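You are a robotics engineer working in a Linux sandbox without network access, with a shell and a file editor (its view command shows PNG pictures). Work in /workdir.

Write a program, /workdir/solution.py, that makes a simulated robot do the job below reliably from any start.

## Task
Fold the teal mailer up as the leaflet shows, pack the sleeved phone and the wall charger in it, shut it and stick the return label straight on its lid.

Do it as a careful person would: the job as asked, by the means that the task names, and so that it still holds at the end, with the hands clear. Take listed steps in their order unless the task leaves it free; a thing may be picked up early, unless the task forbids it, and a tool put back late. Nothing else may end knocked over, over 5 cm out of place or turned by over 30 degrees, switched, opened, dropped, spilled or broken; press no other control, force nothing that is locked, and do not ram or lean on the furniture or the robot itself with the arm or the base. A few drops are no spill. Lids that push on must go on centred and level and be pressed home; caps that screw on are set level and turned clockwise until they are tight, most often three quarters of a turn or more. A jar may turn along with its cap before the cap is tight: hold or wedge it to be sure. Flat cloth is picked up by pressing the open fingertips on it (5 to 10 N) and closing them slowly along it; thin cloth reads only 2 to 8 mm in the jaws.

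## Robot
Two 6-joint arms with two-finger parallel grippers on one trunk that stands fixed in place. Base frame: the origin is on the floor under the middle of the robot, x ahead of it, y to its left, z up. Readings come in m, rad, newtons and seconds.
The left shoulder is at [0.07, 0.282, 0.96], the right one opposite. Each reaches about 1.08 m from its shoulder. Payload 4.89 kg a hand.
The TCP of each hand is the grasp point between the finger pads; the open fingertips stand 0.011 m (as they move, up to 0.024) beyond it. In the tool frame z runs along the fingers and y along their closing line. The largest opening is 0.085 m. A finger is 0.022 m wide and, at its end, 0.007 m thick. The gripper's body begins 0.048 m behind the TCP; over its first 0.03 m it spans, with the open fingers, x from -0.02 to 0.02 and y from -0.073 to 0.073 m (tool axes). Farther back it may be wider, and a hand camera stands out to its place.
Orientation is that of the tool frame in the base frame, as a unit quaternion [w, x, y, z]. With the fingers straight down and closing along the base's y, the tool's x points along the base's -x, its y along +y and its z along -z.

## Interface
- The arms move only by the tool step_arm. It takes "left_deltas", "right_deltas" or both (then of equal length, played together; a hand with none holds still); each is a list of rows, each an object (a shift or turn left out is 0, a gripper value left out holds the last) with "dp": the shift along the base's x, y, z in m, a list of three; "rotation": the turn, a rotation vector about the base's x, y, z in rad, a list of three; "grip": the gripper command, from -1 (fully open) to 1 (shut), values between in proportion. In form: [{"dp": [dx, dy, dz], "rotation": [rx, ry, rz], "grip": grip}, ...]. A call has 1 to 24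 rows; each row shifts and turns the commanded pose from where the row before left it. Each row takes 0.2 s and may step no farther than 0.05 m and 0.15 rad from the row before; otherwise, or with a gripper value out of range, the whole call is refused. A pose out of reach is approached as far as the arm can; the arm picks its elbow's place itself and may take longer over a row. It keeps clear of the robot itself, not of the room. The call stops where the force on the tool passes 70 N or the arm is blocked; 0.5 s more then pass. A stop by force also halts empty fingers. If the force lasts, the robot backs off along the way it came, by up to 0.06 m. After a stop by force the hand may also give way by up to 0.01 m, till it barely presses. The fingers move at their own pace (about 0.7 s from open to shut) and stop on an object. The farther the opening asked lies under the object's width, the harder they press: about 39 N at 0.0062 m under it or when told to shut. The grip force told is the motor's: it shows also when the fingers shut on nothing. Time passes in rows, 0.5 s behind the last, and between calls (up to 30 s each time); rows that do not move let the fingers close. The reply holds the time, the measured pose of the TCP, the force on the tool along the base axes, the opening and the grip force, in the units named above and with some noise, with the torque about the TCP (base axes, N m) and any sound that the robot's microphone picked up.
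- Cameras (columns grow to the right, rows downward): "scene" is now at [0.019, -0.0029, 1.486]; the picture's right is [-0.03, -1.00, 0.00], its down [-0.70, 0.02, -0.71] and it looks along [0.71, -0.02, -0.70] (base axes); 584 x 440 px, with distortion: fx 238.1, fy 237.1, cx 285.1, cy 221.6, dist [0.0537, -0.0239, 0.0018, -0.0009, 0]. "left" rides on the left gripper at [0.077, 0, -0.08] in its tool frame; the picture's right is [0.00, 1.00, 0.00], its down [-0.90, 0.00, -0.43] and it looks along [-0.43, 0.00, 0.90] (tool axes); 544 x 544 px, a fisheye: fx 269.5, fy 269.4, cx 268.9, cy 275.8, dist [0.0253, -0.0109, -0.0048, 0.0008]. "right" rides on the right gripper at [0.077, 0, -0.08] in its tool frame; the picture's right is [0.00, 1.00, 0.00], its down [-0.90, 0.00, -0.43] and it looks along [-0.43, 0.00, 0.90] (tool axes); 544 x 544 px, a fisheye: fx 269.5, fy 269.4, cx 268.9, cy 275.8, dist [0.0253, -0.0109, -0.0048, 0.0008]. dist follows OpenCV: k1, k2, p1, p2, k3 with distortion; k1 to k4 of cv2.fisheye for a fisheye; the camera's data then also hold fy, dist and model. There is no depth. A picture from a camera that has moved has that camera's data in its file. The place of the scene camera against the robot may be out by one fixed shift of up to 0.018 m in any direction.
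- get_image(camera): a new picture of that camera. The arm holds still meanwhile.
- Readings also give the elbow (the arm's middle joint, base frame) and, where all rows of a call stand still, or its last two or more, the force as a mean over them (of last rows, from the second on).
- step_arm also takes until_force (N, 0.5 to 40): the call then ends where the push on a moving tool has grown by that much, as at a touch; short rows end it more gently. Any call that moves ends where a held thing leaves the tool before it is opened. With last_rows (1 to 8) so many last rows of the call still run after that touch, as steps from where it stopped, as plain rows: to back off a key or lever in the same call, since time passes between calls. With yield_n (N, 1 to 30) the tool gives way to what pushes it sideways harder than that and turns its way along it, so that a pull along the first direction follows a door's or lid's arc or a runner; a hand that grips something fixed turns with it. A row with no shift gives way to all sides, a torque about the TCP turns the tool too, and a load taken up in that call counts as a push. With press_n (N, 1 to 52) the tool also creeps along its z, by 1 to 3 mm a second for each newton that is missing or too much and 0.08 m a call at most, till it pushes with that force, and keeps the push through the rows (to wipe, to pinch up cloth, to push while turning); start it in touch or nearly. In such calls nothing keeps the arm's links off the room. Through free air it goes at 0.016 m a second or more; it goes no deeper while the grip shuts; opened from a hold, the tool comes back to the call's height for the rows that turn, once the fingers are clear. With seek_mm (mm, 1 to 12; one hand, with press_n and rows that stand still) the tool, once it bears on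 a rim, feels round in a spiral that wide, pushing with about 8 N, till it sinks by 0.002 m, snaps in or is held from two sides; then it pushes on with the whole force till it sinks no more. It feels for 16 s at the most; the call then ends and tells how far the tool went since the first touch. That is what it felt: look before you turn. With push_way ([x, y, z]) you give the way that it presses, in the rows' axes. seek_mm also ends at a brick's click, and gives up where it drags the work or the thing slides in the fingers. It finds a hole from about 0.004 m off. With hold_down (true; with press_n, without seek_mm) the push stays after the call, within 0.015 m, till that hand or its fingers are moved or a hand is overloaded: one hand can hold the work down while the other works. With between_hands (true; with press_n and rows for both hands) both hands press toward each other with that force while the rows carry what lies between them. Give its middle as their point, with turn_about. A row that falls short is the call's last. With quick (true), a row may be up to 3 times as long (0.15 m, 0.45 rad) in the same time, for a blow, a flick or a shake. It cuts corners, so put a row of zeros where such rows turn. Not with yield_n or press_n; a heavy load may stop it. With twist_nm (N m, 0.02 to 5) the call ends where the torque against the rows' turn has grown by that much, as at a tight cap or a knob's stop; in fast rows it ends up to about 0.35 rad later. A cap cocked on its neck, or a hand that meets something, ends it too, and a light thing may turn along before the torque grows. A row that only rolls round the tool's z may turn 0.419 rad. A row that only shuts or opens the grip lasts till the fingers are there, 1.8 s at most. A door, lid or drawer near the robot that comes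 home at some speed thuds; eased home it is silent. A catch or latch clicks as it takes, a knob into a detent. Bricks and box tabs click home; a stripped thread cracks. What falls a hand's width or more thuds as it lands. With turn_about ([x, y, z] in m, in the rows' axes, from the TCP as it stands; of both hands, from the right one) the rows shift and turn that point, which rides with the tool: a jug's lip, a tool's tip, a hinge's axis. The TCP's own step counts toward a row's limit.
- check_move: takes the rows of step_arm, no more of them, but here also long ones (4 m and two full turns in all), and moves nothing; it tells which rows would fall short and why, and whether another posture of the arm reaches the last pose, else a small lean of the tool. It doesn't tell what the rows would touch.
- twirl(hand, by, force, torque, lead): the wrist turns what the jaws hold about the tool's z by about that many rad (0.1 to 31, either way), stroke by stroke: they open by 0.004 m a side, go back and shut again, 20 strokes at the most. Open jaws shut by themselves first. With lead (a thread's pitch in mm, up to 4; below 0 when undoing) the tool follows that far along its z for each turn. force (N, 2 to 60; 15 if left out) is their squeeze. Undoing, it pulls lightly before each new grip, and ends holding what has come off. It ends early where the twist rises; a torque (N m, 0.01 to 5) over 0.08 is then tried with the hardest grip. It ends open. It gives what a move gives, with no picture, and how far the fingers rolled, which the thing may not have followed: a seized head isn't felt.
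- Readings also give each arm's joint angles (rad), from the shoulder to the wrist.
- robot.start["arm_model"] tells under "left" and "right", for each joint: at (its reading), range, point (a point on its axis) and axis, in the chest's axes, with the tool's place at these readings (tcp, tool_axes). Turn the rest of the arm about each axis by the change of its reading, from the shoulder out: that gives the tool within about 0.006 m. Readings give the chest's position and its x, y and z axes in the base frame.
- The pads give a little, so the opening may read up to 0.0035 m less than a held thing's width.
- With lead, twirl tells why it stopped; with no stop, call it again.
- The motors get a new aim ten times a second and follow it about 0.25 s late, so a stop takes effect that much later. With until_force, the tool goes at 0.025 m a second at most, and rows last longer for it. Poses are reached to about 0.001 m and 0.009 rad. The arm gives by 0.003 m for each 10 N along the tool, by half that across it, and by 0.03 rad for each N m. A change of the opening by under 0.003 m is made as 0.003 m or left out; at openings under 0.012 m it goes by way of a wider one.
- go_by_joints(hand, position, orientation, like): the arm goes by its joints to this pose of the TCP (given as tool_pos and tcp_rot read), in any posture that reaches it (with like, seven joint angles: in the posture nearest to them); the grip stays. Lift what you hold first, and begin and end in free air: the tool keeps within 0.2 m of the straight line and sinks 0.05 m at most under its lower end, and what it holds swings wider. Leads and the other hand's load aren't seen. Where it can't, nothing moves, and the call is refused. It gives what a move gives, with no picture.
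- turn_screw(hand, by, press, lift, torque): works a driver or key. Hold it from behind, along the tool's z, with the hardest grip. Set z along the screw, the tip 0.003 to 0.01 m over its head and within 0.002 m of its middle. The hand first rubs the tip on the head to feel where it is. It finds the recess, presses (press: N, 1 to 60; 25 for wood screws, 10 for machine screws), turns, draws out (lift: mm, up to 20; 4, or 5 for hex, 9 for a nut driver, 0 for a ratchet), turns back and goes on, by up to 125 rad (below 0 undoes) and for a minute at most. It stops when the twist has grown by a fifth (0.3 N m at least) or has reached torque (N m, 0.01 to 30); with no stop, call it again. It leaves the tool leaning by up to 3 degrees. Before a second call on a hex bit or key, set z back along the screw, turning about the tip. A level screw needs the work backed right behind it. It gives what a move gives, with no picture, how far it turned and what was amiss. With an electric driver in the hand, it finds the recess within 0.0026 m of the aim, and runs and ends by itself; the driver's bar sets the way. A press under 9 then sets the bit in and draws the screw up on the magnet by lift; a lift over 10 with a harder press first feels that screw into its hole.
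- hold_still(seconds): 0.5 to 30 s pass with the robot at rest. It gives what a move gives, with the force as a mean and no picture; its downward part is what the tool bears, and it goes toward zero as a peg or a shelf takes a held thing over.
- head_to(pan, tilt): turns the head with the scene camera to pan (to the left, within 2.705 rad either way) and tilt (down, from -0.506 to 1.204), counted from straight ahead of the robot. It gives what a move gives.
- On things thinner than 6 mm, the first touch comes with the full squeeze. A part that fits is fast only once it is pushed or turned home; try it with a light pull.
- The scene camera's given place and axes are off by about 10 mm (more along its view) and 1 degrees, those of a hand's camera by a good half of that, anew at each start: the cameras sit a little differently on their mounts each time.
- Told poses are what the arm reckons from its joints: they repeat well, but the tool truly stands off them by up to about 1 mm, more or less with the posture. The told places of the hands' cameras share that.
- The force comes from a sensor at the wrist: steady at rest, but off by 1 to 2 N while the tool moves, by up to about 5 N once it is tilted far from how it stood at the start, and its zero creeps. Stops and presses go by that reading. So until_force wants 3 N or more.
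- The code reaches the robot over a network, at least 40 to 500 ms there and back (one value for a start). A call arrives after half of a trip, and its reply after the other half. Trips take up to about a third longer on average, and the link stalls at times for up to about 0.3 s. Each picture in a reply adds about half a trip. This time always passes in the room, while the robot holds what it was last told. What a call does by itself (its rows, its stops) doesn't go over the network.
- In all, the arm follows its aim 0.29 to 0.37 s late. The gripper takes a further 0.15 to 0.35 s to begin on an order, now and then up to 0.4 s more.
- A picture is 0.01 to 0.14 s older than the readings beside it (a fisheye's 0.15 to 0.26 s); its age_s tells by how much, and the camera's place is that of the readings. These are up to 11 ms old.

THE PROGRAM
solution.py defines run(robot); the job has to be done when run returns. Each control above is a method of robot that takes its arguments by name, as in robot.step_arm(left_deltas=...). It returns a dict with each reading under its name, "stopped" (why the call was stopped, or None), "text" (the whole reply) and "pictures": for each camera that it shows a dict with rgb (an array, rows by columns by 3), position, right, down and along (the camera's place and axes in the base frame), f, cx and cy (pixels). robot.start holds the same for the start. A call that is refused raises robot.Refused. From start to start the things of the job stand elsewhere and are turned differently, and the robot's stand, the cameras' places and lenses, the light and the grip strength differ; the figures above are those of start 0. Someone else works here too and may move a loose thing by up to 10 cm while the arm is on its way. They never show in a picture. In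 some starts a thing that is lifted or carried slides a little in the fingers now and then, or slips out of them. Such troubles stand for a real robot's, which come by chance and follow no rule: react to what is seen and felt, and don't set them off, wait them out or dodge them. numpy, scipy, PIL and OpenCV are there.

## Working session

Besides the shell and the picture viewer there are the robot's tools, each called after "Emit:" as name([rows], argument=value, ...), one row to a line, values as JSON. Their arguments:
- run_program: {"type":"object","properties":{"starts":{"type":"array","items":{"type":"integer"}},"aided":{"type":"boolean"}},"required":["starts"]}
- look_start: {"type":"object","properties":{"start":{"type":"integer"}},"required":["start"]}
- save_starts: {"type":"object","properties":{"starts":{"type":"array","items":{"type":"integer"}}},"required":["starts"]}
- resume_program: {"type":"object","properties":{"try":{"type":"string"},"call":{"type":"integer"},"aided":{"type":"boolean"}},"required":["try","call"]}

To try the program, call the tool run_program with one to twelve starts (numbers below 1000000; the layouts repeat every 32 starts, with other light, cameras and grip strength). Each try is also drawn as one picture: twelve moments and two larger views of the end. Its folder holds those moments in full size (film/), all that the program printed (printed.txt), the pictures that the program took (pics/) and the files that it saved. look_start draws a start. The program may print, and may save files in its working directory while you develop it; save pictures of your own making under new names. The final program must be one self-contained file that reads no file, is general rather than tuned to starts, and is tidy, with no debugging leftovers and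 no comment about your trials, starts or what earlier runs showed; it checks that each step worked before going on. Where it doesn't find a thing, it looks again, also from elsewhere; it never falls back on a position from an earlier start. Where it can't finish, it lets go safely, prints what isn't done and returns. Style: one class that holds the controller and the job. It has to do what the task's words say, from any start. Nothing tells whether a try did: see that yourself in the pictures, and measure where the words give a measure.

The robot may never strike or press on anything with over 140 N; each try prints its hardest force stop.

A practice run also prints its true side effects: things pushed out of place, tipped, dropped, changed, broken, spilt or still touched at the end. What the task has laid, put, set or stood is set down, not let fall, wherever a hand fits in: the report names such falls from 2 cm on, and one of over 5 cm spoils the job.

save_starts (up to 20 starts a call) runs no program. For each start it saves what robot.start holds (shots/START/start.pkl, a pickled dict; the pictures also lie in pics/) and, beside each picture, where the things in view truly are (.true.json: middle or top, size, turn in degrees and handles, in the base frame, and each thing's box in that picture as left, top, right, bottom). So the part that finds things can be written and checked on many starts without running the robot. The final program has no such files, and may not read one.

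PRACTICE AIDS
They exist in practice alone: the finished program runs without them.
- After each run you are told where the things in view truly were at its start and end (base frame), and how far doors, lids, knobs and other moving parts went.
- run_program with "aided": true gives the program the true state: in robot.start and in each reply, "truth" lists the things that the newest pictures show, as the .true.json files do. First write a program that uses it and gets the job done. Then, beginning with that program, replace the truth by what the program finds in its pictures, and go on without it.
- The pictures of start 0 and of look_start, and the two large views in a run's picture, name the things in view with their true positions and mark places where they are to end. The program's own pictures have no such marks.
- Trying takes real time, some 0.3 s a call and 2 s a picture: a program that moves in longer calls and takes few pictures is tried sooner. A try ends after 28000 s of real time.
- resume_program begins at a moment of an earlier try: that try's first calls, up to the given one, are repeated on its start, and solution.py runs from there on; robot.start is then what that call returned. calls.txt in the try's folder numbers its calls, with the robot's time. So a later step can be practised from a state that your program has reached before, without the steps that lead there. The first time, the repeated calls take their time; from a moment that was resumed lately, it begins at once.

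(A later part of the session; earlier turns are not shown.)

Emit:
run_program(starts=[55,56,57,58,60,61,62,63,77,81,82,86])

```text
start 55: the program ran to its end; ended at 670 s after 309 calls; force stops 0; side effects: none; picture: runs/048_start55/film.png
truly, at the start (base frame, m): teal mailer middle [0.745, -0.135, 0.741], turned -111.0 degrees; sleeved phone middle [0.688, 0.129, 0.748], turned -169.0 degrees; teal mailer inside top [0.749, -0.136, 0.743], turned -111.0 degrees; wall charger middle [0.865, 0.163, 0.751], turned 60.0 degrees; return label middle [0.906, 0.047, 0.793], turned -117.0 degrees; orange silicone pad middle [0.657, 0.323, 0.753], turned -90.0 degrees; pressure plate middle [0.745, 0.323, 0.755], turned -90.0 degrees; grey press parts mat middle [0.761, 0.323, 0.745], turned -90.0 degrees; brass thumb nut middle [0.667, 0.424, 0.748], turned -90.0 degrees; red clamp bar middle [0.825, 0.323, 0.755], turned -90.0 degrees; teal mailer right front ear middle [0.632, -0.207, 0.741], turned to -0.0 degrees (shut 90.0, open 0.0); brass thumb nut middle [0.667, 0.478, 0.748], turned -90.0 degrees; teal mailer right inner wall middle [0.68, -0.305, 0.741], turned to 0.0 degrees (shut 90.0, open 0.0); teal mailer right wall top middle [0.692, -0.275, 0.741], turned to 0.0 degrees (shut 90.0, open 0.0); teal mailer right outer wall middle [0.703, -0.245, 0.741], turned to -0.0 degrees (shut 90.0, open 0.0); red clamp bar middle [0.879, 0.323, 0.755], turned -90.0 degrees
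truly, at the end (base frame, m): return label middle [0.651, -0.175, 0.799], turned -93.0 degrees; teal mailer left wall top middle [0.658, -0.07, 0.799], turned to 92.9 degrees (shut 90.0, open 0.0); teal mailer right wall top middle [0.649, -0.241, 0.799], turned to 93.4 degrees (shut 90.0, open 0.0); teal mailer left lid wing middle [0.658, -0.082, 0.776], turned to 98.8 degrees (shut 90.0, open 0.0); teal mailer right lid wing middle [0.65, -0.23, 0.776], turned to 95.5 degrees (shut 90.0, open 0.0); teal mailer left outer wall middle [0.658, -0.067, 0.771], turned to 89.5 degrees (shut 90.0, open 0.0); teal mailer right outer wall middle [0.649, -0.244, 0.771], turned to 89.5 degrees (shut 90.0, open 0.0); teal mailer left inner wall middle [0.658, -0.074, 0.771], turned to 86.4 degrees (shut 90.0, open 0.0); teal mailer right inner wall middle [0.649, -0.237, 0.771], turned to 85.9 degrees (shut 90.0, open 0.0); teal mailer lid middle [0.654, -0.155, 0.797], turned to 91.5 degrees (shut 90.0, open 0.0); teal mailer front wall middle [0.6, -0.153, 0.77], turned to 89.3 degrees (shut 90.0, open 0.0); teal mailer tuck flap middle [0.603, -0.153, 0.769], turned to 88.0 degrees (shut 90.0, open 0.0); teal mailer back wall middle [0.705, -0.158, 0.771], turned to 91.1 degrees (shut 90.0, open 0.0); steel label block middle [0.921, 0.039, 0.766], turned -117.0 degrees; orange silicone pad middle [0.657, 0.323, 0.753], turned -90.0 degrees
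truly, parts that move: teal mailer right front ear turns from 90 (shut) to 0 (open) degrees: -0 at the start, -75.3 to 161.7 on the way, 89.5 at the end; teal mailer right inner wall turns from 90 (shut) to 0 (open) degrees: 0 at the start, 0 to 109.2 on the way, 85.9 at the end; teal mailer right wall top turns from 90 (shut) to 0 (open) degrees: 0 at the start, 0 to 95.9 on the way, 93.4 at the end; teal mailer right outer wall turns from 90 (shut) to 0 (open) degrees: -0 at the start, -0 to 92.7 on the way, 89.5 at the end; teal mailer right back ear turns from 90 (shut) to 0 (open) degrees: 0 at the start, -43 to 153.7 on the way, 89.5 at the end; teal mailer left front ear turns from 90 (shut) to 0 (open) degrees: -0 at the start, -75.3 to 162.1 on the way, 89.5 at the end; teal mailer left wall top turns from 90 (shut) to 0 (open) degrees: 0 at the start, -0.2 to 99.2 on the way, 92.9 at the end; teal mailer left inner wall turns from 90 (shut) to 0 (open) degrees: 0 at the start, 0 to 107.3 on the way, 86.4 at the end
The mailer is folded, packed, shut and labelled.

start 56: the program ran to its end; ended at 726 s after 352 calls; force stops 0; side effects: none; picture: runs/048_start56/film.png
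truly, at the start (base frame, m): teal mailer middle [0.784, -0.261, 0.741], turned -127.0 degrees; sleeved phone middle [0.731, 0.051, 0.748], turned -61.0 degrees; teal mailer inside top [0.788, -0.263, 0.743], turned -127.0 degrees; wall charger middle [0.98, 0.088, 0.751], turned 26.0 degrees; return label middle [0.891, -0.011, 0.793], turned -115.0 degrees; orange silicone pad middle [0.707, 0.273, 0.753], turned -90.0 degrees; teal mailer right front ear middle [0.656, -0.299, 0.741], turned to -0.0 degrees (shut 90.0, open 0.0); pressure plate middle [0.795, 0.273, 0.755], turned -90.0 degrees; teal mailer right inner wall middle [0.676, -0.406, 0.741], turned to 0.0 degrees (shut 90.0, open 0.0); teal mailer right wall top middle [0.695, -0.381, 0.741], turned to 0.0 degrees (shut 90.0, open 0.0); grey press parts mat middle [0.811, 0.273, 0.745], turned -90.0 degrees; teal mailer right outer wall middle [0.714, -0.355, 0.741], turned to -0.0 degrees (shut 90.0, open 0.0); brass thumb nut middle [0.717, 0.374, 0.748], turned -90.0 degrees; red clamp bar middle [0.875, 0.273, 0.755], turned -90.0 degrees; teal mailer front wall middle [0.719, -0.212, 0.741], turned to 0.0 degrees (shut 90.0, open 0.0); brass thumb nut middle [0.717, 0.428, 0.748], turned -90.0 degrees
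truly, at the end (base frame, m): return label middle [0.702, -0.21, 0.799], turned -96.0 degrees; teal mailer right wall top middle [0.697, -0.276, 0.799], turned to 93.4 degrees (shut 90.0, open 0.0); teal mailer left wall top middle [0.712, -0.107, 0.799], turned to 91.3 degrees (shut 90.0, open 0.0); teal mailer right lid wing middle [0.699, -0.266, 0.776], turned to 96.7 degrees (shut 90.0, open 0.0); teal mailer left lid wing middle [0.712, -0.118, 0.776], turned to 98.4 degrees (shut 90.0, open 0.0); teal mailer right outer wall middle [0.697, -0.28, 0.771], turned to 89.5 degrees (shut 90.0, open 0.0); teal mailer right inner wall middle [0.697, -0.272, 0.771], turned to 85.9 degrees (shut 90.0, open 0.0); teal mailer left outer wall middle [0.713, -0.103, 0.771], turned to 89.5 degrees (shut 90.0, open 0.0); teal mailer lid middle [0.705, -0.191, 0.797], turned to 91.5 degrees (shut 90.0, open 0.0); teal mailer left inner wall middle [0.712, -0.11, 0.771], turned to 88.0 degrees (shut 90.0, open 0.0); teal mailer front wall middle [0.652, -0.187, 0.77], turned to 89.3 degrees (shut 90.0, open 0.0); teal mailer tuck flap middle [0.655, -0.187, 0.769], turned to 88.0 degrees (shut 90.0, open 0.0); teal mailer back wall middle [0.756, -0.196, 0.771], turned to 91.1 degrees (shut 90.0, open 0.0); steel label block middle [0.906, -0.019, 0.766], turned -115.0 degrees; orange silicone pad middle [0.707, 0.273, 0.753], turned -90.0 degrees
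truly, parts that move: teal mailer right front ear turns from 90 (shut) to 0 (open) degrees: -0 at the start, -74.6 to 160.5 on the way, 89.5 at the end; teal mailer right inner wall turns from 90 (shut) to 0 (open) degrees: 0 at the start, 0 to 109.3 on the way, 85.9 at the end; teal mailer right wall top turns from 90 (shut) to 0 (open) degrees: 0 at the start, 0 to 94.9 on the way, 93.4 at the end; teal mailer right outer wall turns from 90 (shut) to 0 (open) degrees: -0 at the start, -0 to 93 on the way, 89.5 at the end; teal mailer front wall turns from 90 (shut) to 0 (open) degrees: 0 at the start, -0.6 to 160 on the way, 89.3 at the end; teal mailer right back ear turns from 90 (shut) to 0 (open) degrees: 0 at the start, -42.8 to 155.7 on the way, 89.5 at the end; teal mailer right lid wing turns from 90 (shut) to 0 (open) degrees: 0 at the start, 0 to 172 on the way, 96.7 at the end; teal mailer back wall turns from 90 (shut) to 0 (open) degrees: -0 at the start, -0.4 to 154.4 on the way, 91.1 at the end
The check after trying to stand the walls upright has failed.
The check after trying to stand the walls upright has failed.
The check after trying to stand the walls upright has failed.
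While trying to pack the phone: stopped in row 7 (left hand): the held thing left the tool; the commanded pose is now the measured one
The mailer is folded, packed, shut and labelled.

start 57: the program ran to its end; ended at 644 s after 281 calls; force stops 0; side effects: none; picture: runs/048_start57/film.png
truly, at the start (base frame, m): teal mailer middle [0.759, -0.076, 0.741], turned -71.0 degrees; sleeved phone middle [0.73, 0.293, 0.748], turned -124.0 degrees; teal mailer inside top [0.763, -0.075, 0.743], turned -71.0 degrees; wall charger middle [0.877, 0.228, 0.751], turned -168.0 degrees; return label middle [0.881, 0.336, 0.793], turned -94.0 degrees; teal mailer front wall middle [0.682, -0.102, 0.741], turned to 0.0 degrees (shut 90.0, open 0.0); teal mailer right front ear middle [0.718, -0.204, 0.741], turned to -0.0 degrees (shut 90.0, open 0.0); teal mailer left front ear middle [0.649, 0.001, 0.741], turned to -0.0 degrees (shut 90.0, open 0.0); orange silicone pad middle [0.707, 0.473, 0.753], turned -90.0 degrees; teal mailer right outer wall middle [0.797, -0.187, 0.741], turned to -0.0 degrees (shut 90.0, open 0.0); teal mailer left outer wall middle [0.722, 0.036, 0.741], turned to -0.0 degrees (shut 90.0, open 0.0); teal mailer right wall top middle [0.807, -0.218, 0.741], turned to 0.0 degrees (shut 90.0, open 0.0); teal mailer left wall top middle [0.711, 0.066, 0.741], turned to 0.0 degrees (shut 90.0, open 0.0); teal mailer back wall middle [0.837, -0.05, 0.741], turned to -0.0 degrees (shut 90.0, open 0.0); teal mailer right inner wall middle [0.817, -0.248, 0.741], turned to 0.0 degrees (shut 90.0, open 0.0); teal mailer right back ear middle [0.869, -0.153, 0.741], turned to 0.0 degrees (shut 90.0, open 0.0)
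truly, at the end (base frame, m): return label middle [0.696, -0.135, 0.799], turned -94.0 degrees; teal mailer right wall top middle [0.693, -0.201, 0.799], turned to 94.2 degrees (shut 90.0, open 0.0); teal mailer left wall top middle [0.702, -0.031, 0.799], turned to 91.7 degrees (shut 90.0, open 0.0); teal mailer right lid wing middle [0.695, -0.19, 0.776], turned to 96.8 degrees (shut 90.0, open 0.0); teal mailer left lid wing middle [0.702, -0.042, 0.776], turned to 98.8 degrees (shut 90.0, open 0.0); teal mailer right outer wall middle [0.693, -0.204, 0.771], turned to 89.5 degrees (shut 90.0, open 0.0); teal mailer left outer wall middle [0.702, -0.027, 0.771], turned to 89.5 degrees (shut 90.0, open 0.0); teal mailer right inner wall middle [0.693, -0.197, 0.771], turned to 85.1 degrees (shut 90.0, open 0.0); teal mailer lid middle [0.698, -0.116, 0.797], turned to 91.5 degrees (shut 90.0, open 0.0); teal mailer left inner wall middle [0.702, -0.035, 0.771], turned to 87.6 degrees (shut 90.0, open 0.0); teal mailer front wall middle [0.645, -0.113, 0.77], turned to 89.3 degrees (shut 90.0, open 0.0); teal mailer back wall middle [0.749, -0.118, 0.771], turned to 91.1 degrees (shut 90.0, open 0.0)
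truly, parts that move: teal mailer front wall turns from 90 (shut) to 0 (open) degrees: 0 at the start, -0.6 to 160.4 on the way, 89.3 at the end; teal mailer right front ear turns from 90 (shut) to 0 (open) degrees: -0 at the start, -75.8 to 163.5 on the way, 89.5 at the end; teal mailer left front ear turns from 90 (shut) to 0 (open) degrees: -0 at the start, -75.8 to 161.2 on the way, 89.5 at the end; teal mailer right outer wall turns from 90 (shut) to 0 (open) degrees: -0 at the start, -0 to 92.6 on the way, 89.5 at the end; teal mailer left outer wall turns from 90 (shut) to 0 (open) degrees: -0 at the start, -0.1 to 90.4 on the way, 89.5 at the end; teal mailer right wall top turns from 90 (shut) to 0 (open) degrees: 0 at the start, 0 to 94.9 on the way, 94.2 at the end; teal mailer left wall top turns from 90 (shut) to 0 (open) degrees: 0 at the start, -0.2 to 99.2 on the way, 91.7 at the end; teal mailer back wall turns from 90 (shut) to 0 (open) degrees: -0 at the start, -0.4 to 152.3 on the way, 91.1 at the end
The mailer is folded, packed, shut and labelled.

start 58: the program ran to its end; ended at 564 s after 283 calls; force stops 0; side effects: none; picture: runs/048_start58/film.png
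truly, at the start (base frame, m): teal mailer middle [0.705, -0.217, 0.741], turned -84.0 degrees; sleeved phone middle [0.676, 0.165, 0.748], turned -158.0 degrees; teal mailer inside top [0.709, -0.217, 0.743], turned -84.0 degrees; wall charger middle [0.824, 0.163, 0.751], turned 163.0 degrees; return label middle [0.892, 0.07, 0.793], turned -126.0 degrees; teal mailer front wall middle [0.624, -0.225, 0.741], turned to 0.0 degrees (shut 90.0, open 0.0); orange silicone pad middle [0.657, 0.323, 0.753], turned -90.0 degrees; teal mailer left front ear middle [0.614, -0.118, 0.741], turned to -0.0 degrees (shut 90.0, open 0.0); teal mailer left inner wall middle [0.686, -0.036, 0.741], turned to 0.0 degrees (shut 90.0, open 0.0); teal mailer right front ear middle [0.636, -0.333, 0.741], turned to -0.0 degrees (shut 90.0, open 0.0); teal mailer left wall top middle [0.689, -0.068, 0.741], turned to 0.0 degrees (shut 90.0, open 0.0); pressure plate middle [0.745, 0.323, 0.755], turned -90.0 degrees; teal mailer left outer wall middle [0.692, -0.1, 0.741], turned to -0.0 degrees (shut 90.0, open 0.0); grey press parts mat middle [0.761, 0.323, 0.745], turned -90.0 degrees; teal mailer right outer wall middle [0.717, -0.334, 0.741], turned to -0.0 degrees (shut 90.0, open 0.0); brass thumb nut middle [0.667, 0.424, 0.748], turned -90.0 degrees
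truly, at the end (base frame, m): return label middle [0.647, -0.15, 0.799], turned -91.0 degrees; teal mailer right wall top middle [0.647, -0.216, 0.799], turned to 93.0 degrees (shut 90.0, open 0.0); teal mailer left wall top middle [0.65, -0.046, 0.799], turned to 92.7 degrees (shut 90.0, open 0.0); teal mailer right front ear middle [0.617, -0.215, 0.769], turned to 89.5 degrees (shut 90.0, open 0.0); teal mailer right lid wing middle [0.648, -0.206, 0.776], turned to 96.5 degrees (shut 90.0, open 0.0); teal mailer left lid wing middle [0.651, -0.057, 0.776], turned to 98.1 degrees (shut 90.0, open 0.0); teal mailer right outer wall middle [0.647, -0.219, 0.771], turned to 89.5 degrees (shut 90.0, open 0.0); teal mailer left outer wall middle [0.65, -0.042, 0.771], turned to 89.5 degrees (shut 90.0, open 0.0); teal mailer right inner wall middle [0.647, -0.212, 0.771], turned to 86.3 degrees (shut 90.0, open 0.0); teal mailer left inner wall middle [0.65, -0.05, 0.771], turned to 86.6 degrees (shut 90.0, open 0.0); teal mailer lid middle [0.649, -0.131, 0.797], turned to 91.5 degrees (shut 90.0, open 0.0); teal mailer front wall middle [0.596, -0.13, 0.77], turned to 89.3 degrees (shut 90.0, open 0.0); teal mailer tuck flap middle [0.599, -0.13, 0.769], turned to 88.0 degrees (shut 90.0, open 0.0); teal mailer back wall middle [0.701, -0.132, 0.771], turned to 91.1 degrees (shut 90.0, open 0.0); steel label block middle [0.906, 0.06, 0.766], turned -126.0 degrees; orange silicone pad middle [0.657, 0.323, 0.753], turned -90.0 degrees
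truly, parts that move: teal mailer front wall turns from 90 (shut) to 0 (open) degrees: 0 at the start, -0.6 to 160.7 on the way, 89.3 at the end; teal mailer left front ear turns from 90 (shut) to 0 (open) degrees: -0 at the start, -76.9 to 159.5 on the way, 89.5 at the end; teal mailer left inner wall turns from 90 (shut) to 0 (open) degrees: 0 at the start, 0 to 109.4 on the way, 86.6 at the end; teal mailer right front ear turns from 90 (shut) to 0 (open) degrees: -0 at the start, -76.9 to 160.8 on the way, 89.5 at the end; teal mailer left wall top turns from 90 (shut) to 0 (open) degrees: 0 at the start, -0.2 to 99.2 on the way, 92.7 at the end; teal mailer left outer wall turns from 90 (shut) to 0 (open) degrees: -0 at the start, -0 to 90.4 on the way, 89.5 at the end; teal mailer right outer wall turns from 90 (shut) to 0 (open) degrees: -0 at the start, -0 to 92.2 on the way, 89.5 at the end; teal mailer right back ear turns from 90 (shut) to 0 (open) degrees: 0 at the start, -39 to 157.5 on the way, 89.5 at the end
The mailer is folded, packed, shut and labelled.

start 60: the program ran to its end; ended at 611 s after 302 calls; force stops 0; side effects: none; picture: runs/048_start60/film.png
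truly, at the start (base frame, m): teal mailer middle [0.738, -0.109, 0.741], turned -112.0 degrees; sleeved phone middle [0.676, 0.245, 0.748], turned -94.0 degrees; teal mailer inside top [0.741, -0.111, 0.743], turned -112.0 degrees; wall charger middle [0.833, 0.211, 0.751], turned 30.0 degrees; return label middle [0.933, 0.135, 0.793], turned -117.0 degrees; teal mailer right front ear middle [0.623, -0.179, 0.741], turned to -0.0 degrees (shut 90.0, open 0.0); teal mailer front wall middle [0.663, -0.079, 0.741], turned to 0.0 degrees (shut 90.0, open 0.0); teal mailer right outer wall middle [0.693, -0.218, 0.741], turned to -0.0 degrees (shut 90.0, open 0.0); teal mailer right wall top middle [0.681, -0.248, 0.741], turned to 0.0 degrees (shut 90.0, open 0.0); teal mailer right inner wall middle [0.669, -0.277, 0.741], turned to 0.0 degrees (shut 90.0, open 0.0); teal mailer right back ear middle [0.771, -0.24, 0.741], turned to 0.0 degrees (shut 90.0, open 0.0); teal mailer left front ear middle [0.705, 0.021, 0.741], turned to -0.0 degrees (shut 90.0, open 0.0); teal mailer back wall middle [0.813, -0.141, 0.741], turned to -0.0 degrees (shut 90.0, open 0.0); orange silicone pad middle [0.657, 0.423, 0.753], turned -90.0 degrees; teal mailer left outer wall middle [0.783, -0.001, 0.741], turned to -0.0 degrees (shut 90.0, open 0.0); teal mailer right lid wing middle [0.85, -0.262, 0.741], turned to 0.0 degrees (shut 90.0, open 0.0)
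truly, at the end (base frame, m): return label middle [0.652, -0.133, 0.799], turned -92.0 degrees; teal mailer right wall top middle [0.648, -0.199, 0.799], turned to 93.5 degrees (shut 90.0, open 0.0); teal mailer left wall top middle [0.656, -0.029, 0.799], turned to 93.1 degrees (shut 90.0, open 0.0); teal mailer right lid wing middle [0.65, -0.188, 0.776], turned to 96.8 degrees (shut 90.0, open 0.0); teal mailer left front ear middle [0.626, -0.027, 0.769], turned to 89.5 degrees (shut 90.0, open 0.0); teal mailer left lid wing middle [0.657, -0.04, 0.776], turned to 98.3 degrees (shut 90.0, open 0.0); teal mailer right outer wall middle [0.648, -0.202, 0.771], turned to 89.5 degrees (shut 90.0, open 0.0); teal mailer right inner wall middle [0.649, -0.195, 0.771], turned to 85.8 degrees (shut 90.0, open 0.0); teal mailer left outer wall middle [0.656, -0.025, 0.771], turned to 89.5 degrees (shut 90.0, open 0.0); teal mailer lid middle [0.653, -0.114, 0.797], turned to 91.5 degrees (shut 90.0, open 0.0); teal mailer left inner wall middle [0.656, -0.033, 0.771], turned to 86.1 degrees (shut 90.0, open 0.0); teal mailer front wall middle [0.599, -0.111, 0.77], turned to 89.3 degrees (shut 90.0, open 0.0); teal mailer tuck flap middle [0.602, -0.112, 0.769], turned to 88.0 degrees (shut 90.0, open 0.0); teal mailer back wall middle [0.704, -0.116, 0.771], turned to 91.1 degrees (shut 90.0, open 0.0); steel label block middle [0.948, 0.127, 0.766], turned -117.0 degrees
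truly, parts that move: teal mailer right front ear turns from 90 (shut) to 0 (open) degrees: -0 at the start, -76 to 160.6 on the way, 89.5 at the end; teal mailer front wall turns from 90 (shut) to 0 (open) degrees: 0 at the start, -0.5 to 160.4 on the way, 89.3 at the end; teal mailer right outer wall turns from 90 (shut) to 0 (open) degrees: -0 at the start, -0 to 92.1 on the way, 89.5 at the end; teal mailer right wall top turns from 90 (shut) to 0 (open) degrees: 0 at the start, 0 to 95 on the way, 93.5 at the end; teal mailer right inner wall turns from 90 (shut) to 0 (open) degrees: 0 at the start, 0 to 109.1 on the way, 85.8 at the end; teal mailer right back ear turns from 90 (shut) to 0 (open) degrees: 0 at the start, -39.4 to 156.6 on the way, 89.5 at the end; teal mailer left front ear turns from 90 (shut) to 0 (open) degrees: -0 at the start, -76 to 159.6 on the way, 89.5 at the end; teal mailer back wall turns from 90 (shut) to 0 (open) degrees: -0 at the start, -0.3 to 153.2 on the way, 91.1 at the end
The mailer is folded, packed, shut and labelled.

start 61: the program ran to its end; ended at 677 s after 281 calls; force stops 0; side effects: none; picture: runs/048_start61/film.png
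truly, at the start (base frame, m): teal mailer middle [0.724, -0.154, 0.741], turned -90.0 degrees; sleeved phone middle [0.72, 0.17, 0.748], turned 92.0 degrees; teal mailer inside top [0.728, -0.154, 0.743], turned -90.0 degrees; wall charger middle [0.65, 0.117, 0.751], turned -99.0 degrees; return label middle [0.872, 0.231, 0.793], turned -118.0 degrees; teal mailer right wall top middle [0.723, -0.303, 0.741], turned to 0.0 degrees (shut 90.0, open 0.0); teal mailer right inner wall middle [0.722, -0.335, 0.741], turned to 0.0 degrees (shut 90.0, open 0.0); teal mailer right outer wall middle [0.723, -0.271, 0.741], turned to -0.0 degrees (shut 90.0, open 0.0); teal mailer right front ear middle [0.643, -0.261, 0.741], turned to -0.0 degrees (shut 90.0, open 0.0); teal mailer right back ear middle [0.803, -0.262, 0.741], turned to 0.0 degrees (shut 90.0, open 0.0); teal mailer front wall middle [0.643, -0.153, 0.741], turned to -0.0 degrees (shut 90.0, open 0.0); teal mailer back wall middle [0.806, -0.154, 0.741], turned to -0.0 degrees (shut 90.0, open 0.0); teal mailer right lid wing middle [0.885, -0.253, 0.741], turned to 0.0 degrees (shut 90.0, open 0.0); teal mailer lid middle [0.885, -0.155, 0.741], turned to -0.0 degrees (shut 90.0, open 0.0); teal mailer left front ear middle [0.645, -0.045, 0.741], turned to -0.0 degrees (shut 90.0, open 0.0); teal mailer left outer wall middle [0.725, -0.036, 0.741], turned to -0.0 degrees (shut 90.0, open 0.0)
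truly, at the end (base frame, m): return label middle [0.7, -0.187, 0.799], turned -92.0 degrees; teal mailer right wall top middle [0.698, -0.253, 0.799], turned to 93.4 degrees (shut 90.0, open 0.0); teal mailer left wall top middle [0.704, -0.082, 0.799], turned to 92.7 degrees (shut 90.0, open 0.0); teal mailer right lid wing middle [0.7, -0.242, 0.776], turned to 97.2 degrees (shut 90.0, open 0.0); teal mailer left lid wing middle [0.704, -0.094, 0.776], turned to 99.2 degrees (shut 90.0, open 0.0); teal mailer right outer wall middle [0.698, -0.256, 0.771], turned to 89.5 degrees (shut 90.0, open 0.0); teal mailer left outer wall middle [0.704, -0.079, 0.771], turned to 89.5 degrees (shut 90.0, open 0.0); teal mailer right inner wall middle [0.699, -0.249, 0.771], turned to 85.9 degrees (shut 90.0, open 0.0); teal mailer left inner wall middle [0.704, -0.086, 0.771], turned to 86.6 degrees (shut 90.0, open 0.0); teal mailer lid middle [0.701, -0.168, 0.797], turned to 91.5 degrees (shut 90.0, open 0.0); teal mailer front wall middle [0.648, -0.166, 0.77], turned to 89.3 degrees (shut 90.0, open 0.0); teal mailer tuck flap middle [0.651, -0.166, 0.769], turned to 88.0 degrees (shut 90.0, open 0.0); teal mailer back wall middle [0.753, -0.169, 0.771], turned to 91.1 degrees (shut 90.0, open 0.0); steel label block middle [0.887, 0.223, 0.766], turned -118.0 degrees
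truly, parts that move: teal mailer right wall top turns from 90 (shut) to 0 (open) degrees: 0 at the start, 0 to 95.8 on the way, 93.4 at the end; teal mailer right inner wall turns from 90 (shut) to 0 (open) degrees: 0 at the start, 0 to 109.2 on the way, 85.9 at the end; teal mailer right outer wall turns from 90 (shut) to 0 (open) degrees: -0 at the start, -0 to 92.6 on the way, 89.5 at the end; teal mailer right front ear turns from 90 (shut) to 0 (open) degrees: -0 at the start, -75.2 to 163.7 on the way, 89.5 at the end; teal mailer right back ear turns from 90 (shut) to 0 (open) degrees: 0 at the start, -40.8 to 156.7 on the way, 89.5 at the end; teal mailer front wall turns from 90 (shut) to 0 (open) degrees: -0 at the start, -0.5 to 160.2 on the way, 89.3 at the end; teal mailer back wall turns from 90 (shut) to 0 (open) degrees: -0 at the start, -0.4 to 153.7 on the way, 91.1 at the end; teal mailer right lid wing turns from 90 (shut) to 0 (open) degrees: 0 at the start, 0 to 172 on the way, 97.2 at the end
The mailer is folded, packed, shut and labelled.

start 62: the program ran to its end; ended at 606 s after 300 calls; force stops 0; side effects: none; picture: runs/048_start62/film.png
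truly, at the start (base frame, m): teal mailer middle [0.751, -0.151, 0.741], turned -59.0 degrees; sleeved phone middle [0.677, 0.18, 0.748], turned 50.0 degrees; teal mailer inside top [0.754, -0.149, 0.743], turned -59.0 degrees; wall charger middle [0.843, 0.198, 0.751], turned -37.0 degrees; return label middle [0.87, 0.098, 0.793], turned -98.0 degrees; teal mailer front wall middle [0.681, -0.193, 0.741], turned to 0.0 degrees (shut 90.0, open 0.0); teal mailer left front ear middle [0.627, -0.1, 0.741], turned to -0.0 degrees (shut 90.0, open 0.0); teal mailer right front ear middle [0.738, -0.285, 0.741], turned to -0.0 degrees (shut 90.0, open 0.0); orange silicone pad middle [0.657, 0.373, 0.753], turned -90.0 degrees; teal mailer left inner wall middle [0.658, 0.005, 0.741], turned to 0.0 degrees (shut 90.0, open 0.0); teal mailer left wall top middle [0.674, -0.023, 0.741], turned to 0.0 degrees (shut 90.0, open 0.0); teal mailer left outer wall middle [0.691, -0.05, 0.741], turned to -0.0 degrees (shut 90.0, open 0.0); teal mailer right outer wall middle [0.811, -0.252, 0.741], turned to -0.0 degrees (shut 90.0, open 0.0); pressure plate middle [0.745, 0.373, 0.755], turned -90.0 degrees; teal mailer right wall top middle [0.828, -0.28, 0.741], turned to 0.0 degrees (shut 90.0, open 0.0); grey press parts mat middle [0.761, 0.373, 0.745], turned -90.0 degrees
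truly, at the end (base frame, m): return label middle [0.65, -0.153, 0.799], turned -93.0 degrees; teal mailer left wall top middle [0.658, -0.049, 0.799], turned to 92.7 degrees (shut 90.0, open 0.0); teal mailer right wall top middle [0.648, -0.219, 0.799], turned to 92.8 degrees (shut 90.0, open 0.0); teal mailer left lid wing middle [0.658, -0.06, 0.776], turned to 98.5 degrees (shut 90.0, open 0.0); teal mailer right lid wing middle [0.65, -0.209, 0.776], turned to 94.9 degrees (shut 90.0, open 0.0); teal mailer left outer wall middle [0.658, -0.046, 0.771], turned to 89.5 degrees (shut 90.0, open 0.0); teal mailer right outer wall middle [0.648, -0.223, 0.771], turned to 89.5 degrees (shut 90.0, open 0.0); teal mailer left inner wall middle [0.658, -0.053, 0.771], turned to 86.5 degrees (shut 90.0, open 0.0); teal mailer right inner wall middle [0.648, -0.215, 0.771], turned to 86.5 degrees (shut 90.0, open 0.0); teal mailer lid middle [0.654, -0.134, 0.797], turned to 91.5 degrees (shut 90.0, open 0.0); teal mailer front wall middle [0.6, -0.131, 0.77], turned to 89.3 degrees (shut 90.0, open 0.0); teal mailer tuck flap middle [0.603, -0.131, 0.769], turned to 88.0 degrees (shut 90.0, open 0.0); teal mailer back wall middle [0.705, -0.137, 0.771], turned to 91.1 degrees (shut 90.0, open 0.0); steel label block middle [0.887, 0.096, 0.766], turned -98.0 degrees
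truly, parts that move: teal mailer front wall turns from 90 (shut) to 0 (open) degrees: 0 at the start, -0.7 to 160.3 on the way, 89.3 at the end; teal mailer left front ear turns from 90 (shut) to 0 (open) degrees: -0 at the start, -75.5 to 163.4 on the way, 89.4 at the end; teal mailer right front ear turns from 90 (shut) to 0 (open) degrees: -0 at the start, -75.5 to 158.4 on the way, 89.5 at the end; teal mailer left inner wall turns from 90 (shut) to 0 (open) degrees: 0 at the start, 0 to 108.7 on the way, 86.5 at the end; teal mailer left wall top turns from 90 (shut) to 0 (open) degrees: 0 at the start, -0.3 to 99.4 on the way, 92.7 at the end; teal mailer left outer wall turns from 90 (shut) to 0 (open) degrees: -0 at the start, -0 to 90.4 on the way, 89.5 at the end; teal mailer right outer wall turns from 90 (shut) to 0 (open) degrees: -0 at the start, -0 to 92.5 on the way, 89.5 at the end; teal mailer right wall top turns from 90 (shut) to 0 (open) degrees: 0 at the start, 0 to 94.4 on the way, 92.8 at the end
The mailer is folded, packed, shut and labelled.

start 63: the program ran to its end; ended at 565 s after 284 calls; force stops 0; side effects: none; picture: runs/048_start63/film.png
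truly, at the start (base frame, m): teal mailer middle [0.787, -0.164, 0.741], turned -105.0 degrees; sleeved phone middle [0.682, 0.049, 0.748], turned -71.0 degrees; teal mailer inside top [0.791, -0.165, 0.743], turned -105.0 degrees; wall charger middle [0.721, 0.183, 0.751], turned 0.0 degrees; return label middle [0.92, 0.059, 0.793], turned -83.0 degrees; orange silicone pad middle [0.707, 0.323, 0.753], turned -90.0 degrees; teal mailer right front ear middle [0.681, -0.247, 0.741], turned to -0.0 degrees (shut 90.0, open 0.0); teal mailer right inner wall middle [0.739, -0.339, 0.741], turned to 0.0 degrees (shut 90.0, open 0.0); teal mailer right wall top middle [0.747, -0.308, 0.741], turned to 0.0 degrees (shut 90.0, open 0.0); teal mailer right outer wall middle [0.756, -0.277, 0.741], turned to -0.0 degrees (shut 90.0, open 0.0); teal mailer left front ear middle [0.738, -0.039, 0.741], turned to -0.0 degrees (shut 90.0, open 0.0); teal mailer front wall middle [0.709, -0.142, 0.741], turned to 0.0 degrees (shut 90.0, open 0.0); pressure plate middle [0.795, 0.323, 0.755], turned -90.0 degrees; brass thumb nut middle [0.717, 0.424, 0.748], turned -90.0 degrees; grey press parts mat middle [0.811, 0.323, 0.745], turned -90.0 degrees; teal mailer right back ear middle [0.836, -0.289, 0.741], turned to 0.0 degrees (shut 90.0, open 0.0)
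truly, at the end (base frame, m): return label middle [0.702, -0.21, 0.799], turned -95.0 degrees; teal mailer right wall top middle [0.698, -0.278, 0.799], turned to 93.4 degrees (shut 90.0, open 0.0); teal mailer left wall top middle [0.711, -0.108, 0.799], turned to 90.8 degrees (shut 90.0, open 0.0); teal mailer right front ear middle [0.668, -0.275, 0.769], turned to 89.5 degrees (shut 90.0, open 0.0); teal mailer right lid wing middle [0.699, -0.268, 0.776], turned to 95.1 degrees (shut 90.0, open 0.0); teal mailer left lid wing middle [0.711, -0.119, 0.776], turned to 98.0 degrees (shut 90.0, open 0.0); teal mailer right outer wall middle [0.697, -0.281, 0.771], turned to 89.5 degrees (shut 90.0, open 0.0); teal mailer left outer wall middle [0.711, -0.104, 0.771], turned to 89.5 degrees (shut 90.0, open 0.0); teal mailer left inner wall middle [0.711, -0.111, 0.771], turned to 88.5 degrees (shut 90.0, open 0.0); teal mailer right inner wall middle [0.698, -0.274, 0.771], turned to 85.9 degrees (shut 90.0, open 0.0); teal mailer lid middle [0.705, -0.193, 0.797], turned to 91.5 degrees (shut 90.0, open 0.0); teal mailer front wall middle [0.652, -0.188, 0.77], turned to 89.3 degrees (shut 90.0, open 0.0); teal mailer tuck flap middle [0.655, -0.189, 0.769], turned to 88.0 degrees (shut 90.0, open 0.0); teal mailer back wall middle [0.756, -0.197, 0.771], turned to 91.1 degrees (shut 90.0, open 0.0); steel label block middle [0.936, 0.061, 0.766], turned -83.0 degrees
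truly, parts that move: teal mailer right front ear turns from 90 (shut) to 0 (open) degrees: -0 at the start, -74.9 to 159.5 on the way, 89.5 at the end; teal mailer right inner wall turns from 90 (shut) to 0 (open) degrees: 0 at the start, 0 to 109.8 on the way, 85.9 at the end; teal mailer right wall top turns from 90 (shut) to 0 (open) degrees: 0 at the start, 0 to 94.9 on the way, 93.4 at the end; teal mailer right outer wall turns from 90 (shut) to 0 (open) degrees: -0 at the start, -0 to 92.4 on the way, 89.5 at the end; teal mailer left front ear turns from 90 (shut) to 0 (open) degrees: -0 at the start, -74.9 to 159.7 on the way, 89.4 at the end; teal mailer front wall turns from 90 (shut) to 0 (open) degrees: 0 at the start, -0.7 to 160.1 on the way, 89.3 at the end; teal mailer right back ear turns from 90 (shut) to 0 (open) degrees: 0 at the start, -37.9 to 159.1 on the way, 89.5 at the end; teal mailer left inner wall turns from 90 (shut) to 0 (open) degrees: 0 at the start, 0 to 109.6 on the way, 88.5 at the end
The mailer is folded, packed, shut and labelled.

start 77: the program ran to its end; ended at 581 s after 295 calls; force stops 0; side effects: none; picture: runs/048_start77/film.png
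truly, at the start (base frame, m): teal mailer middle [0.792, -0.209, 0.741], turned -47.0 degrees; sleeved phone middle [0.785, 0.072, 0.748], turned 159.0 degrees; teal mailer inside top [0.795, -0.206, 0.743], turned -47.0 degrees; wall charger middle [0.836, 0.189, 0.751], turned 11.0 degrees; return label middle [0.952, 0.099, 0.793], turned -79.0 degrees; teal mailer front wall middle [0.733, -0.265, 0.741], turned to 0.0 degrees (shut 90.0, open 0.0); teal mailer left front ear middle [0.66, -0.185, 0.741], turned to -0.0 degrees (shut 90.0, open 0.0); teal mailer right front ear middle [0.807, -0.343, 0.741], turned to -0.0 degrees (shut 90.0, open 0.0); orange silicone pad middle [0.707, 0.323, 0.753], turned -90.0 degrees; teal mailer left outer wall middle [0.712, -0.123, 0.741], turned to -0.0 degrees (shut 90.0, open 0.0); teal mailer left wall top middle [0.69, -0.1, 0.741], turned to 0.0 degrees (shut 90.0, open 0.0); teal mailer right outer wall middle [0.873, -0.295, 0.741], turned to -0.0 degrees (shut 90.0, open 0.0); teal mailer left inner wall middle [0.668, -0.077, 0.741], turned to 0.0 degrees (shut 90.0, open 0.0); teal mailer right wall top middle [0.895, -0.319, 0.741], turned to 0.0 degrees (shut 90.0, open 0.0); pressure plate middle [0.795, 0.323, 0.755], turned -90.0 degrees; teal mailer back wall middle [0.852, -0.153, 0.741], turned to -0.0 degrees (shut 90.0, open 0.0)
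truly, at the end (base frame, m): return label middle [0.699, -0.207, 0.799], turned -91.0 degrees; teal mailer left wall top middle [0.703, -0.102, 0.799], turned to 92.9 degrees (shut 90.0, open 0.0); teal mailer right wall top middle [0.699, -0.272, 0.799], turned to 93.2 degrees (shut 90.0, open 0.0); teal mailer left lid wing middle [0.704, -0.113, 0.776], turned to 98.0 degrees (shut 90.0, open 0.0); teal mailer right lid wing middle [0.7, -0.262, 0.776], turned to 95.3 degrees (shut 90.0, open 0.0); teal mailer left outer wall middle [0.703, -0.098, 0.771], turned to 89.5 degrees (shut 90.0, open 0.0); teal mailer right outer wall middle [0.699, -0.275, 0.771], turned to 89.5 degrees (shut 90.0, open 0.0); teal mailer left inner wall middle [0.703, -0.105, 0.771], turned to 86.3 degrees (shut 90.0, open 0.0); teal mailer right inner wall middle [0.699, -0.268, 0.771], turned to 86.1 degrees (shut 90.0, open 0.0); teal mailer lid middle [0.701, -0.187, 0.797], turned to 91.5 degrees (shut 90.0, open 0.0); teal mailer front wall middle [0.648, -0.186, 0.77], turned to 89.3 degrees (shut 90.0, open 0.0); teal mailer tuck flap middle [0.651, -0.186, 0.769], turned to 88.0 degrees (shut 90.0, open 0.0); teal mailer back wall middle [0.753, -0.188, 0.771], turned to 91.1 degrees (shut 90.0, open 0.0); steel label block middle [0.968, 0.102, 0.766], turned -79.0 degrees
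truly, parts that move: teal mailer front wall turns from 90 (shut) to 0 (open) degrees: 0 at the start, -0.7 to 160.3 on the way, 89.3 at the end; teal mailer left front ear turns from 90 (shut) to 0 (open) degrees: -0 at the start, -75.7 to 160.4 on the way, 89.5 at the end; teal mailer right front ear turns from 90 (shut) to 0 (open) degrees: -0 at the start, -75.7 to 162.6 on the way, 89.5 at the end; teal mailer left outer wall turns from 90 (shut) to 0 (open) degrees: -0 at the start, -0.1 to 90.4 on the way, 89.5 at the end; teal mailer left wall top turns from 90 (shut) to 0 (open) degrees: 0 at the start, -0.2 to 99.3 on the way, 92.9 at the end; teal mailer right outer wall turns from 90 (shut) to 0 (open) degrees: -0 at the start, -0 to 92.6 on the way, 89.5 at the end; teal mailer left inner wall turns from 90 (shut) to 0 (open) degrees: 0 at the start, 0 to 109.6 on the way, 86.3 at the end; teal mailer right wall top turns from 90 (shut) to 0 (open) degrees: 0 at the start, 0 to 94.9 on the way, 93.2 at the end
While trying to pack the phone: something is in the way of the fingers at the phone
The mailer is folded, packed, shut and labelled.

start 81: the program ran to its end; ended at 674 s after 336 calls; force stops 1, the hardest at 70 N; side effects: none; picture: runs/048_start81/film.png
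truly, at the start (base frame, m): teal mailer middle [0.789, -0.213, 0.741], turned 145.0 degrees; sleeved phone middle [0.687, 0.127, 0.748], turned 61.0 degrees; teal mailer inside top [0.787, -0.216, 0.743], turned 145.0 degrees; wall charger middle [0.64, 0.006, 0.751], turned 12.0 degrees; return label middle [0.902, 0.062, 0.793], turned -84.0 degrees; orange silicone pad middle [0.657, 0.323, 0.753], turned -90.0 degrees; pressure plate middle [0.745, 0.323, 0.755], turned -90.0 degrees; brass thumb nut middle [0.667, 0.424, 0.748], turned -90.0 degrees; grey press parts mat middle [0.761, 0.323, 0.745], turned -90.0 degrees; teal mailer right lid wing middle [0.616, -0.289, 0.741], turned to 0.0 degrees (shut 90.0, open 0.0); teal mailer right back ear middle [0.655, -0.216, 0.741], turned to 0.0 degrees (shut 90.0, open 0.0); red clamp bar middle [0.825, 0.323, 0.755], turned -90.0 degrees; teal mailer right inner wall middle [0.641, -0.108, 0.741], turned to 0.0 degrees (shut 90.0, open 0.0); brass thumb nut middle [0.667, 0.478, 0.748], turned -90.0 degrees; teal mailer right wall top middle [0.667, -0.126, 0.741], turned to 0.0 degrees (shut 90.0, open 0.0); teal mailer right outer wall middle [0.693, -0.145, 0.741], turned to -0.0 degrees (shut 90.0, open 0.0)
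truly, at the end (base frame, m): return label middle [0.652, -0.253, 0.799], turned -94.0 degrees; teal mailer left wall top middle [0.658, -0.151, 0.799], turned to 92.9 degrees (shut 90.0, open 0.0); teal mailer right wall top middle [0.649, -0.321, 0.799], turned to 93.2 degrees (shut 90.0, open 0.0); teal mailer left lid wing middle [0.658, -0.162, 0.776], turned to 98.3 degrees (shut 90.0, open 0.0); teal mailer right lid wing middle [0.65, -0.311, 0.776], turned to 95.6 degrees (shut 90.0, open 0.0); teal mailer left outer wall middle [0.658, -0.147, 0.771], turned to 89.5 degrees (shut 90.0, open 0.0); teal mailer left inner wall middle [0.658, -0.154, 0.771], turned to 86.4 degrees (shut 90.0, open 0.0); teal mailer right outer wall middle [0.649, -0.324, 0.771], turned to 89.5 degrees (shut 90.0, open 0.0); teal mailer lid middle [0.654, -0.236, 0.797], turned to 91.5 degrees (shut 90.0, open 0.0); teal mailer right inner wall middle [0.649, -0.317, 0.771], turned to 86.1 degrees (shut 90.0, open 0.0); teal mailer front wall middle [0.601, -0.233, 0.77], turned to 89.3 degrees (shut 90.0, open 0.0); teal mailer tuck flap middle [0.604, -0.233, 0.769], turned to 88.0 degrees (shut 90.0, open 0.0); teal mailer back wall middle [0.705, -0.238, 0.771], turned to 91.1 degrees (shut 90.0, open 0.0); steel label block middle [0.919, 0.064, 0.766], turned -84.0 degrees
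truly, parts that move: teal mailer right lid wing turns from 90 (shut) to 0 (open) degrees: 0 at the start, 0 to 172 on the way, 95.6 at the end; teal mailer right back ear turns from 90 (shut) to 0 (open) degrees: 0 at the start, -43.5 to 154.1 on the way, 89.5 at the end; teal mailer right inner wall turns from 90 (shut) to 0 (open) degrees: 0 at the start, 0 to 109.6 on the way, 86.1 at the end; teal mailer right wall top turns from 90 (shut) to 0 (open) degrees: 0 at the start, 0 to 95 on the way, 93.2 at the end; teal mailer right outer wall turns from 90 (shut) to 0 (open) degrees: -0 at the start, -0 to 91.9 on the way, 89.5 at the end; teal mailer left lid wing turns from 90 (shut) to 0 (open) degrees: 0 at the start, 0 to 172 on the way, 98.3 at the end; teal mailer lid turns from 90 (shut) to 0 (open) degrees: -0 at the start, -52.7 to 91.5 on the way, 91.5 at the end; teal mailer right front ear turns from 90 (shut) to 0 (open) degrees: -0 at the start, -76.9 to 160.4 on the way, 89.5 at the end
While trying to fold the tuck flap: stopped in row 5 (left hand): the force on the tool passed its limit at 70 N (the readings are from after the stop); the commanded pose is now the measured one
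The mailer is folded, packed, shut and labelled.

start 82: the program ran to its end; ended at 562 s after 283 calls; force stops 0; side effects: none; picture: runs/048_start82/film.png
truly, at the start (base frame, m): teal mailer middle [0.752, -0.11, 0.741], turned -109.0 degrees; sleeved phone middle [0.896, 0.2, 0.748], turned -102.0 degrees; teal mailer inside top [0.756, -0.111, 0.743], turned -109.0 degrees; wall charger middle [0.805, 0.202, 0.751], turned 78.0 degrees; return label middle [0.981, 0.125, 0.793], turned -82.0 degrees; teal mailer right inner wall middle [0.694, -0.282, 0.741], turned to 0.0 degrees (shut 90.0, open 0.0); teal mailer right wall top middle [0.704, -0.252, 0.741], turned to 0.0 degrees (shut 90.0, open 0.0); teal mailer right outer wall middle [0.714, -0.221, 0.741], turned to -0.0 degrees (shut 90.0, open 0.0); teal mailer right front ear middle [0.642, -0.186, 0.741], turned to -0.0 degrees (shut 90.0, open 0.0); teal mailer right back ear middle [0.793, -0.238, 0.741], turned to 0.0 degrees (shut 90.0, open 0.0); teal mailer front wall middle [0.675, -0.084, 0.741], turned to 0.0 degrees (shut 90.0, open 0.0); teal mailer right lid wing middle [0.874, -0.255, 0.741], turned to 0.0 degrees (shut 90.0, open 0.0); orange silicone pad middle [0.707, 0.423, 0.753], turned -90.0 degrees; teal mailer back wall middle [0.829, -0.136, 0.741], turned to -0.0 degrees (shut 90.0, open 0.0); pressure plate middle [0.795, 0.423, 0.755], turned -90.0 degrees; teal mailer lid middle [0.905, -0.162, 0.741], turned to -0.0 degrees (shut 90.0, open 0.0)
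truly, at the end (base frame, m): return label middle [0.7, -0.136, 0.799], turned -92.0 degrees; teal mailer right wall top middle [0.696, -0.203, 0.799], turned to 92.7 degrees (shut 90.0, open 0.0); teal mailer left wall top middle [0.704, -0.032, 0.799], turned to 92.7 degrees (shut 90.0, open 0.0); teal mailer right lid wing middle [0.698, -0.192, 0.776], turned to 96.2 degrees (shut 90.0, open 0.0); teal mailer left lid wing middle [0.704, -0.043, 0.776], turned to 98.1 degrees (shut 90.0, open 0.0); teal mailer right outer wall middle [0.696, -0.206, 0.771], turned to 89.5 degrees (shut 90.0, open 0.0); teal mailer left outer wall middle [0.704, -0.029, 0.771], turned to 89.5 degrees (shut 90.0, open 0.0); teal mailer right inner wall middle [0.697, -0.199, 0.771], turned to 86.6 degrees (shut 90.0, open 0.0); teal mailer left inner wall middle [0.704, -0.036, 0.771], turned to 86.5 degrees (shut 90.0, open 0.0); teal mailer lid middle [0.701, -0.117, 0.797], turned to 91.5 degrees (shut 90.0, open 0.0); teal mailer front wall middle [0.647, -0.115, 0.77], turned to 89.3 degrees (shut 90.0, open 0.0); teal mailer tuck flap middle [0.65, -0.115, 0.769], turned to 88.0 degrees (shut 90.0, open 0.0); teal mailer back wall middle [0.752, -0.12, 0.771], turned to 91.1 degrees (shut 90.0, open 0.0); steel label block middle [0.998, 0.127, 0.766], turned -82.0 degrees
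truly, parts that move: teal mailer right inner wall turns from 90 (shut) to 0 (open) degrees: 0 at the start, 0 to 109.5 on the way, 86.6 at the end; teal mailer right wall top turns from 90 (shut) to 0 (open) degrees: 0 at the start, 0 to 94.2 on the way, 92.7 at the end; teal mailer right outer wall turns from 90 (shut) to 0 (open) degrees: -0 at the start, -0 to 92.9 on the way, 89.5 at the end; teal mailer right front ear turns from 90 (shut) to 0 (open) degrees: -0 at the start, -75.6 to 163.3 on the way, 89.4 at the end; teal mailer right back ear turns from 90 (shut) to 0 (open) degrees: 0 at the start, -41.7 to 156.9 on the way, 89.5 at the end; teal mailer front wall turns from 90 (shut) to 0 (open) degrees: 0 at the start, -0.7 to 160.3 on the way, 89.3 at the end; teal mailer right lid wing turns from 90 (shut) to 0 (open) degrees: 0 at the start, 0 to 172 on the way, 96.2 at the end; teal mailer back wall turns from 90 (shut) to 0 (open) degrees: -0 at the start, -0.4 to 154.1 on the way, 91.1 at the end
The mailer is folded, packed, shut and labelled.

start 86: the program ran to its end; ended at 640 s after 298 calls; force stops 0; side effects: none; picture: runs/048_start86/film.png
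truly, at the start (base frame, m): teal mailer middle [0.786, -0.066, 0.741], turned -96.0 degrees; sleeved phone middle [0.867, 0.255, 0.748], turned 177.0 degrees; teal mailer inside top [0.79, -0.067, 0.743], turned -96.0 degrees; wall charger middle [0.692, 0.226, 0.751], turned 79.0 degrees; return label middle [0.899, 0.132, 0.793], turned -78.0 degrees; teal mailer right front ear middle [0.695, -0.166, 0.741], turned to -0.0 degrees (shut 90.0, open 0.0); teal mailer front wall middle [0.705, -0.058, 0.741], turned to 0.0 degrees (shut 90.0, open 0.0); teal mailer right inner wall middle [0.768, -0.247, 0.741], turned to 0.0 degrees (shut 90.0, open 0.0); teal mailer right wall top middle [0.771, -0.216, 0.741], turned to 0.0 degrees (shut 90.0, open 0.0); teal mailer right outer wall middle [0.774, -0.183, 0.741], turned to -0.0 degrees (shut 90.0, open 0.0); orange silicone pad middle [0.707, 0.423, 0.753], turned -90.0 degrees; teal mailer left front ear middle [0.716, 0.049, 0.741], turned to -0.0 degrees (shut 90.0, open 0.0)
truly, at the end (base frame, m): return label middle [0.699, -0.133, 0.799], turned -91.0 degrees; teal mailer left wall top middle [0.702, -0.03, 0.799], turned to 92.7 degrees (shut 90.0, open 0.0); teal mailer right wall top middle [0.698, -0.2, 0.799], turned to 93.0 degrees (shut 90.0, open 0.0); teal mailer left lid wing middle [0.703, -0.041, 0.776], turned to 98.4 degrees (shut 90.0, open 0.0); teal mailer right lid wing middle [0.699, -0.19, 0.776], turned to 95.3 degrees (shut 90.0, open 0.0); teal mailer left outer wall middle [0.702, -0.026, 0.771], turned to 89.5 degrees (shut 90.0, open 0.0); teal mailer right outer wall middle [0.698, -0.203, 0.771], turned to 89.5 degrees (shut 90.0, open 0.0); teal mailer left inner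 wall middle [0.702, -0.034, 0.771], turned to 86.6 degrees (shut 90.0, open 0.0); teal mailer right inner wall middle [0.698, -0.196, 0.771], turned to 86.3 degrees (shut 90.0, open 0.0); teal mailer lid middle [0.7, -0.115, 0.797], turned to 91.5 degrees (shut 90.0, open 0.0); teal mailer front wall middle [0.647, -0.114, 0.77], turned to 89.3 degrees (shut 90.0, open 0.0); teal mailer tuck flap middle [0.65, -0.114, 0.769], turned to 88.0 degrees (shut 90.0, open 0.0); teal mailer back wall middle [0.752, -0.116, 0.771], turned to 91.1 degrees (shut 90.0, open 0.0); steel label block middle [0.915, 0.136, 0.766], turned -78.0 degrees
truly, parts that move: teal mailer right front ear turns from 90 (shut) to 0 (open) degrees: -0 at the start, -74.2 to 161.1 on the way, 89.5 at the end; teal mailer front wall turns from 90 (shut) to 0 (open) degrees: 0 at the start, -0.7 to 159.9 on the way, 89.3 at the end; teal mailer right inner wall turns from 90 (shut) to 0 (open) degrees: 0 at the start, 0 to 110.4 on the way, 86.3 at the end; teal mailer right wall top turns from 90 (shut) to 0 (open) degrees: 0 at the start, 0 to 94.7 on the way, 93 at the end; teal mailer right outer wall turns from 90 (shut) to 0 (open) degrees: -0 at the start, -0 to 91.5 on the way, 89.5 at the end; teal mailer left front ear turns from 90 (shut) to 0 (open) degrees: -0 at the start, -74.2 to 163.4 on the way, 89.5 at the end; teal mailer left inner wall turns from 90 (shut) to 0 (open) degrees: 0 at the start, 0 to 109.2 on the way, 86.6 at the end; teal mailer left wall top turns from 90 (shut) to 0 (open) degrees: 0 at the start, -0.3 to 99.2 on the way, 92.7 at the end
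The mailer is folded, packed, shut and labelled.
```

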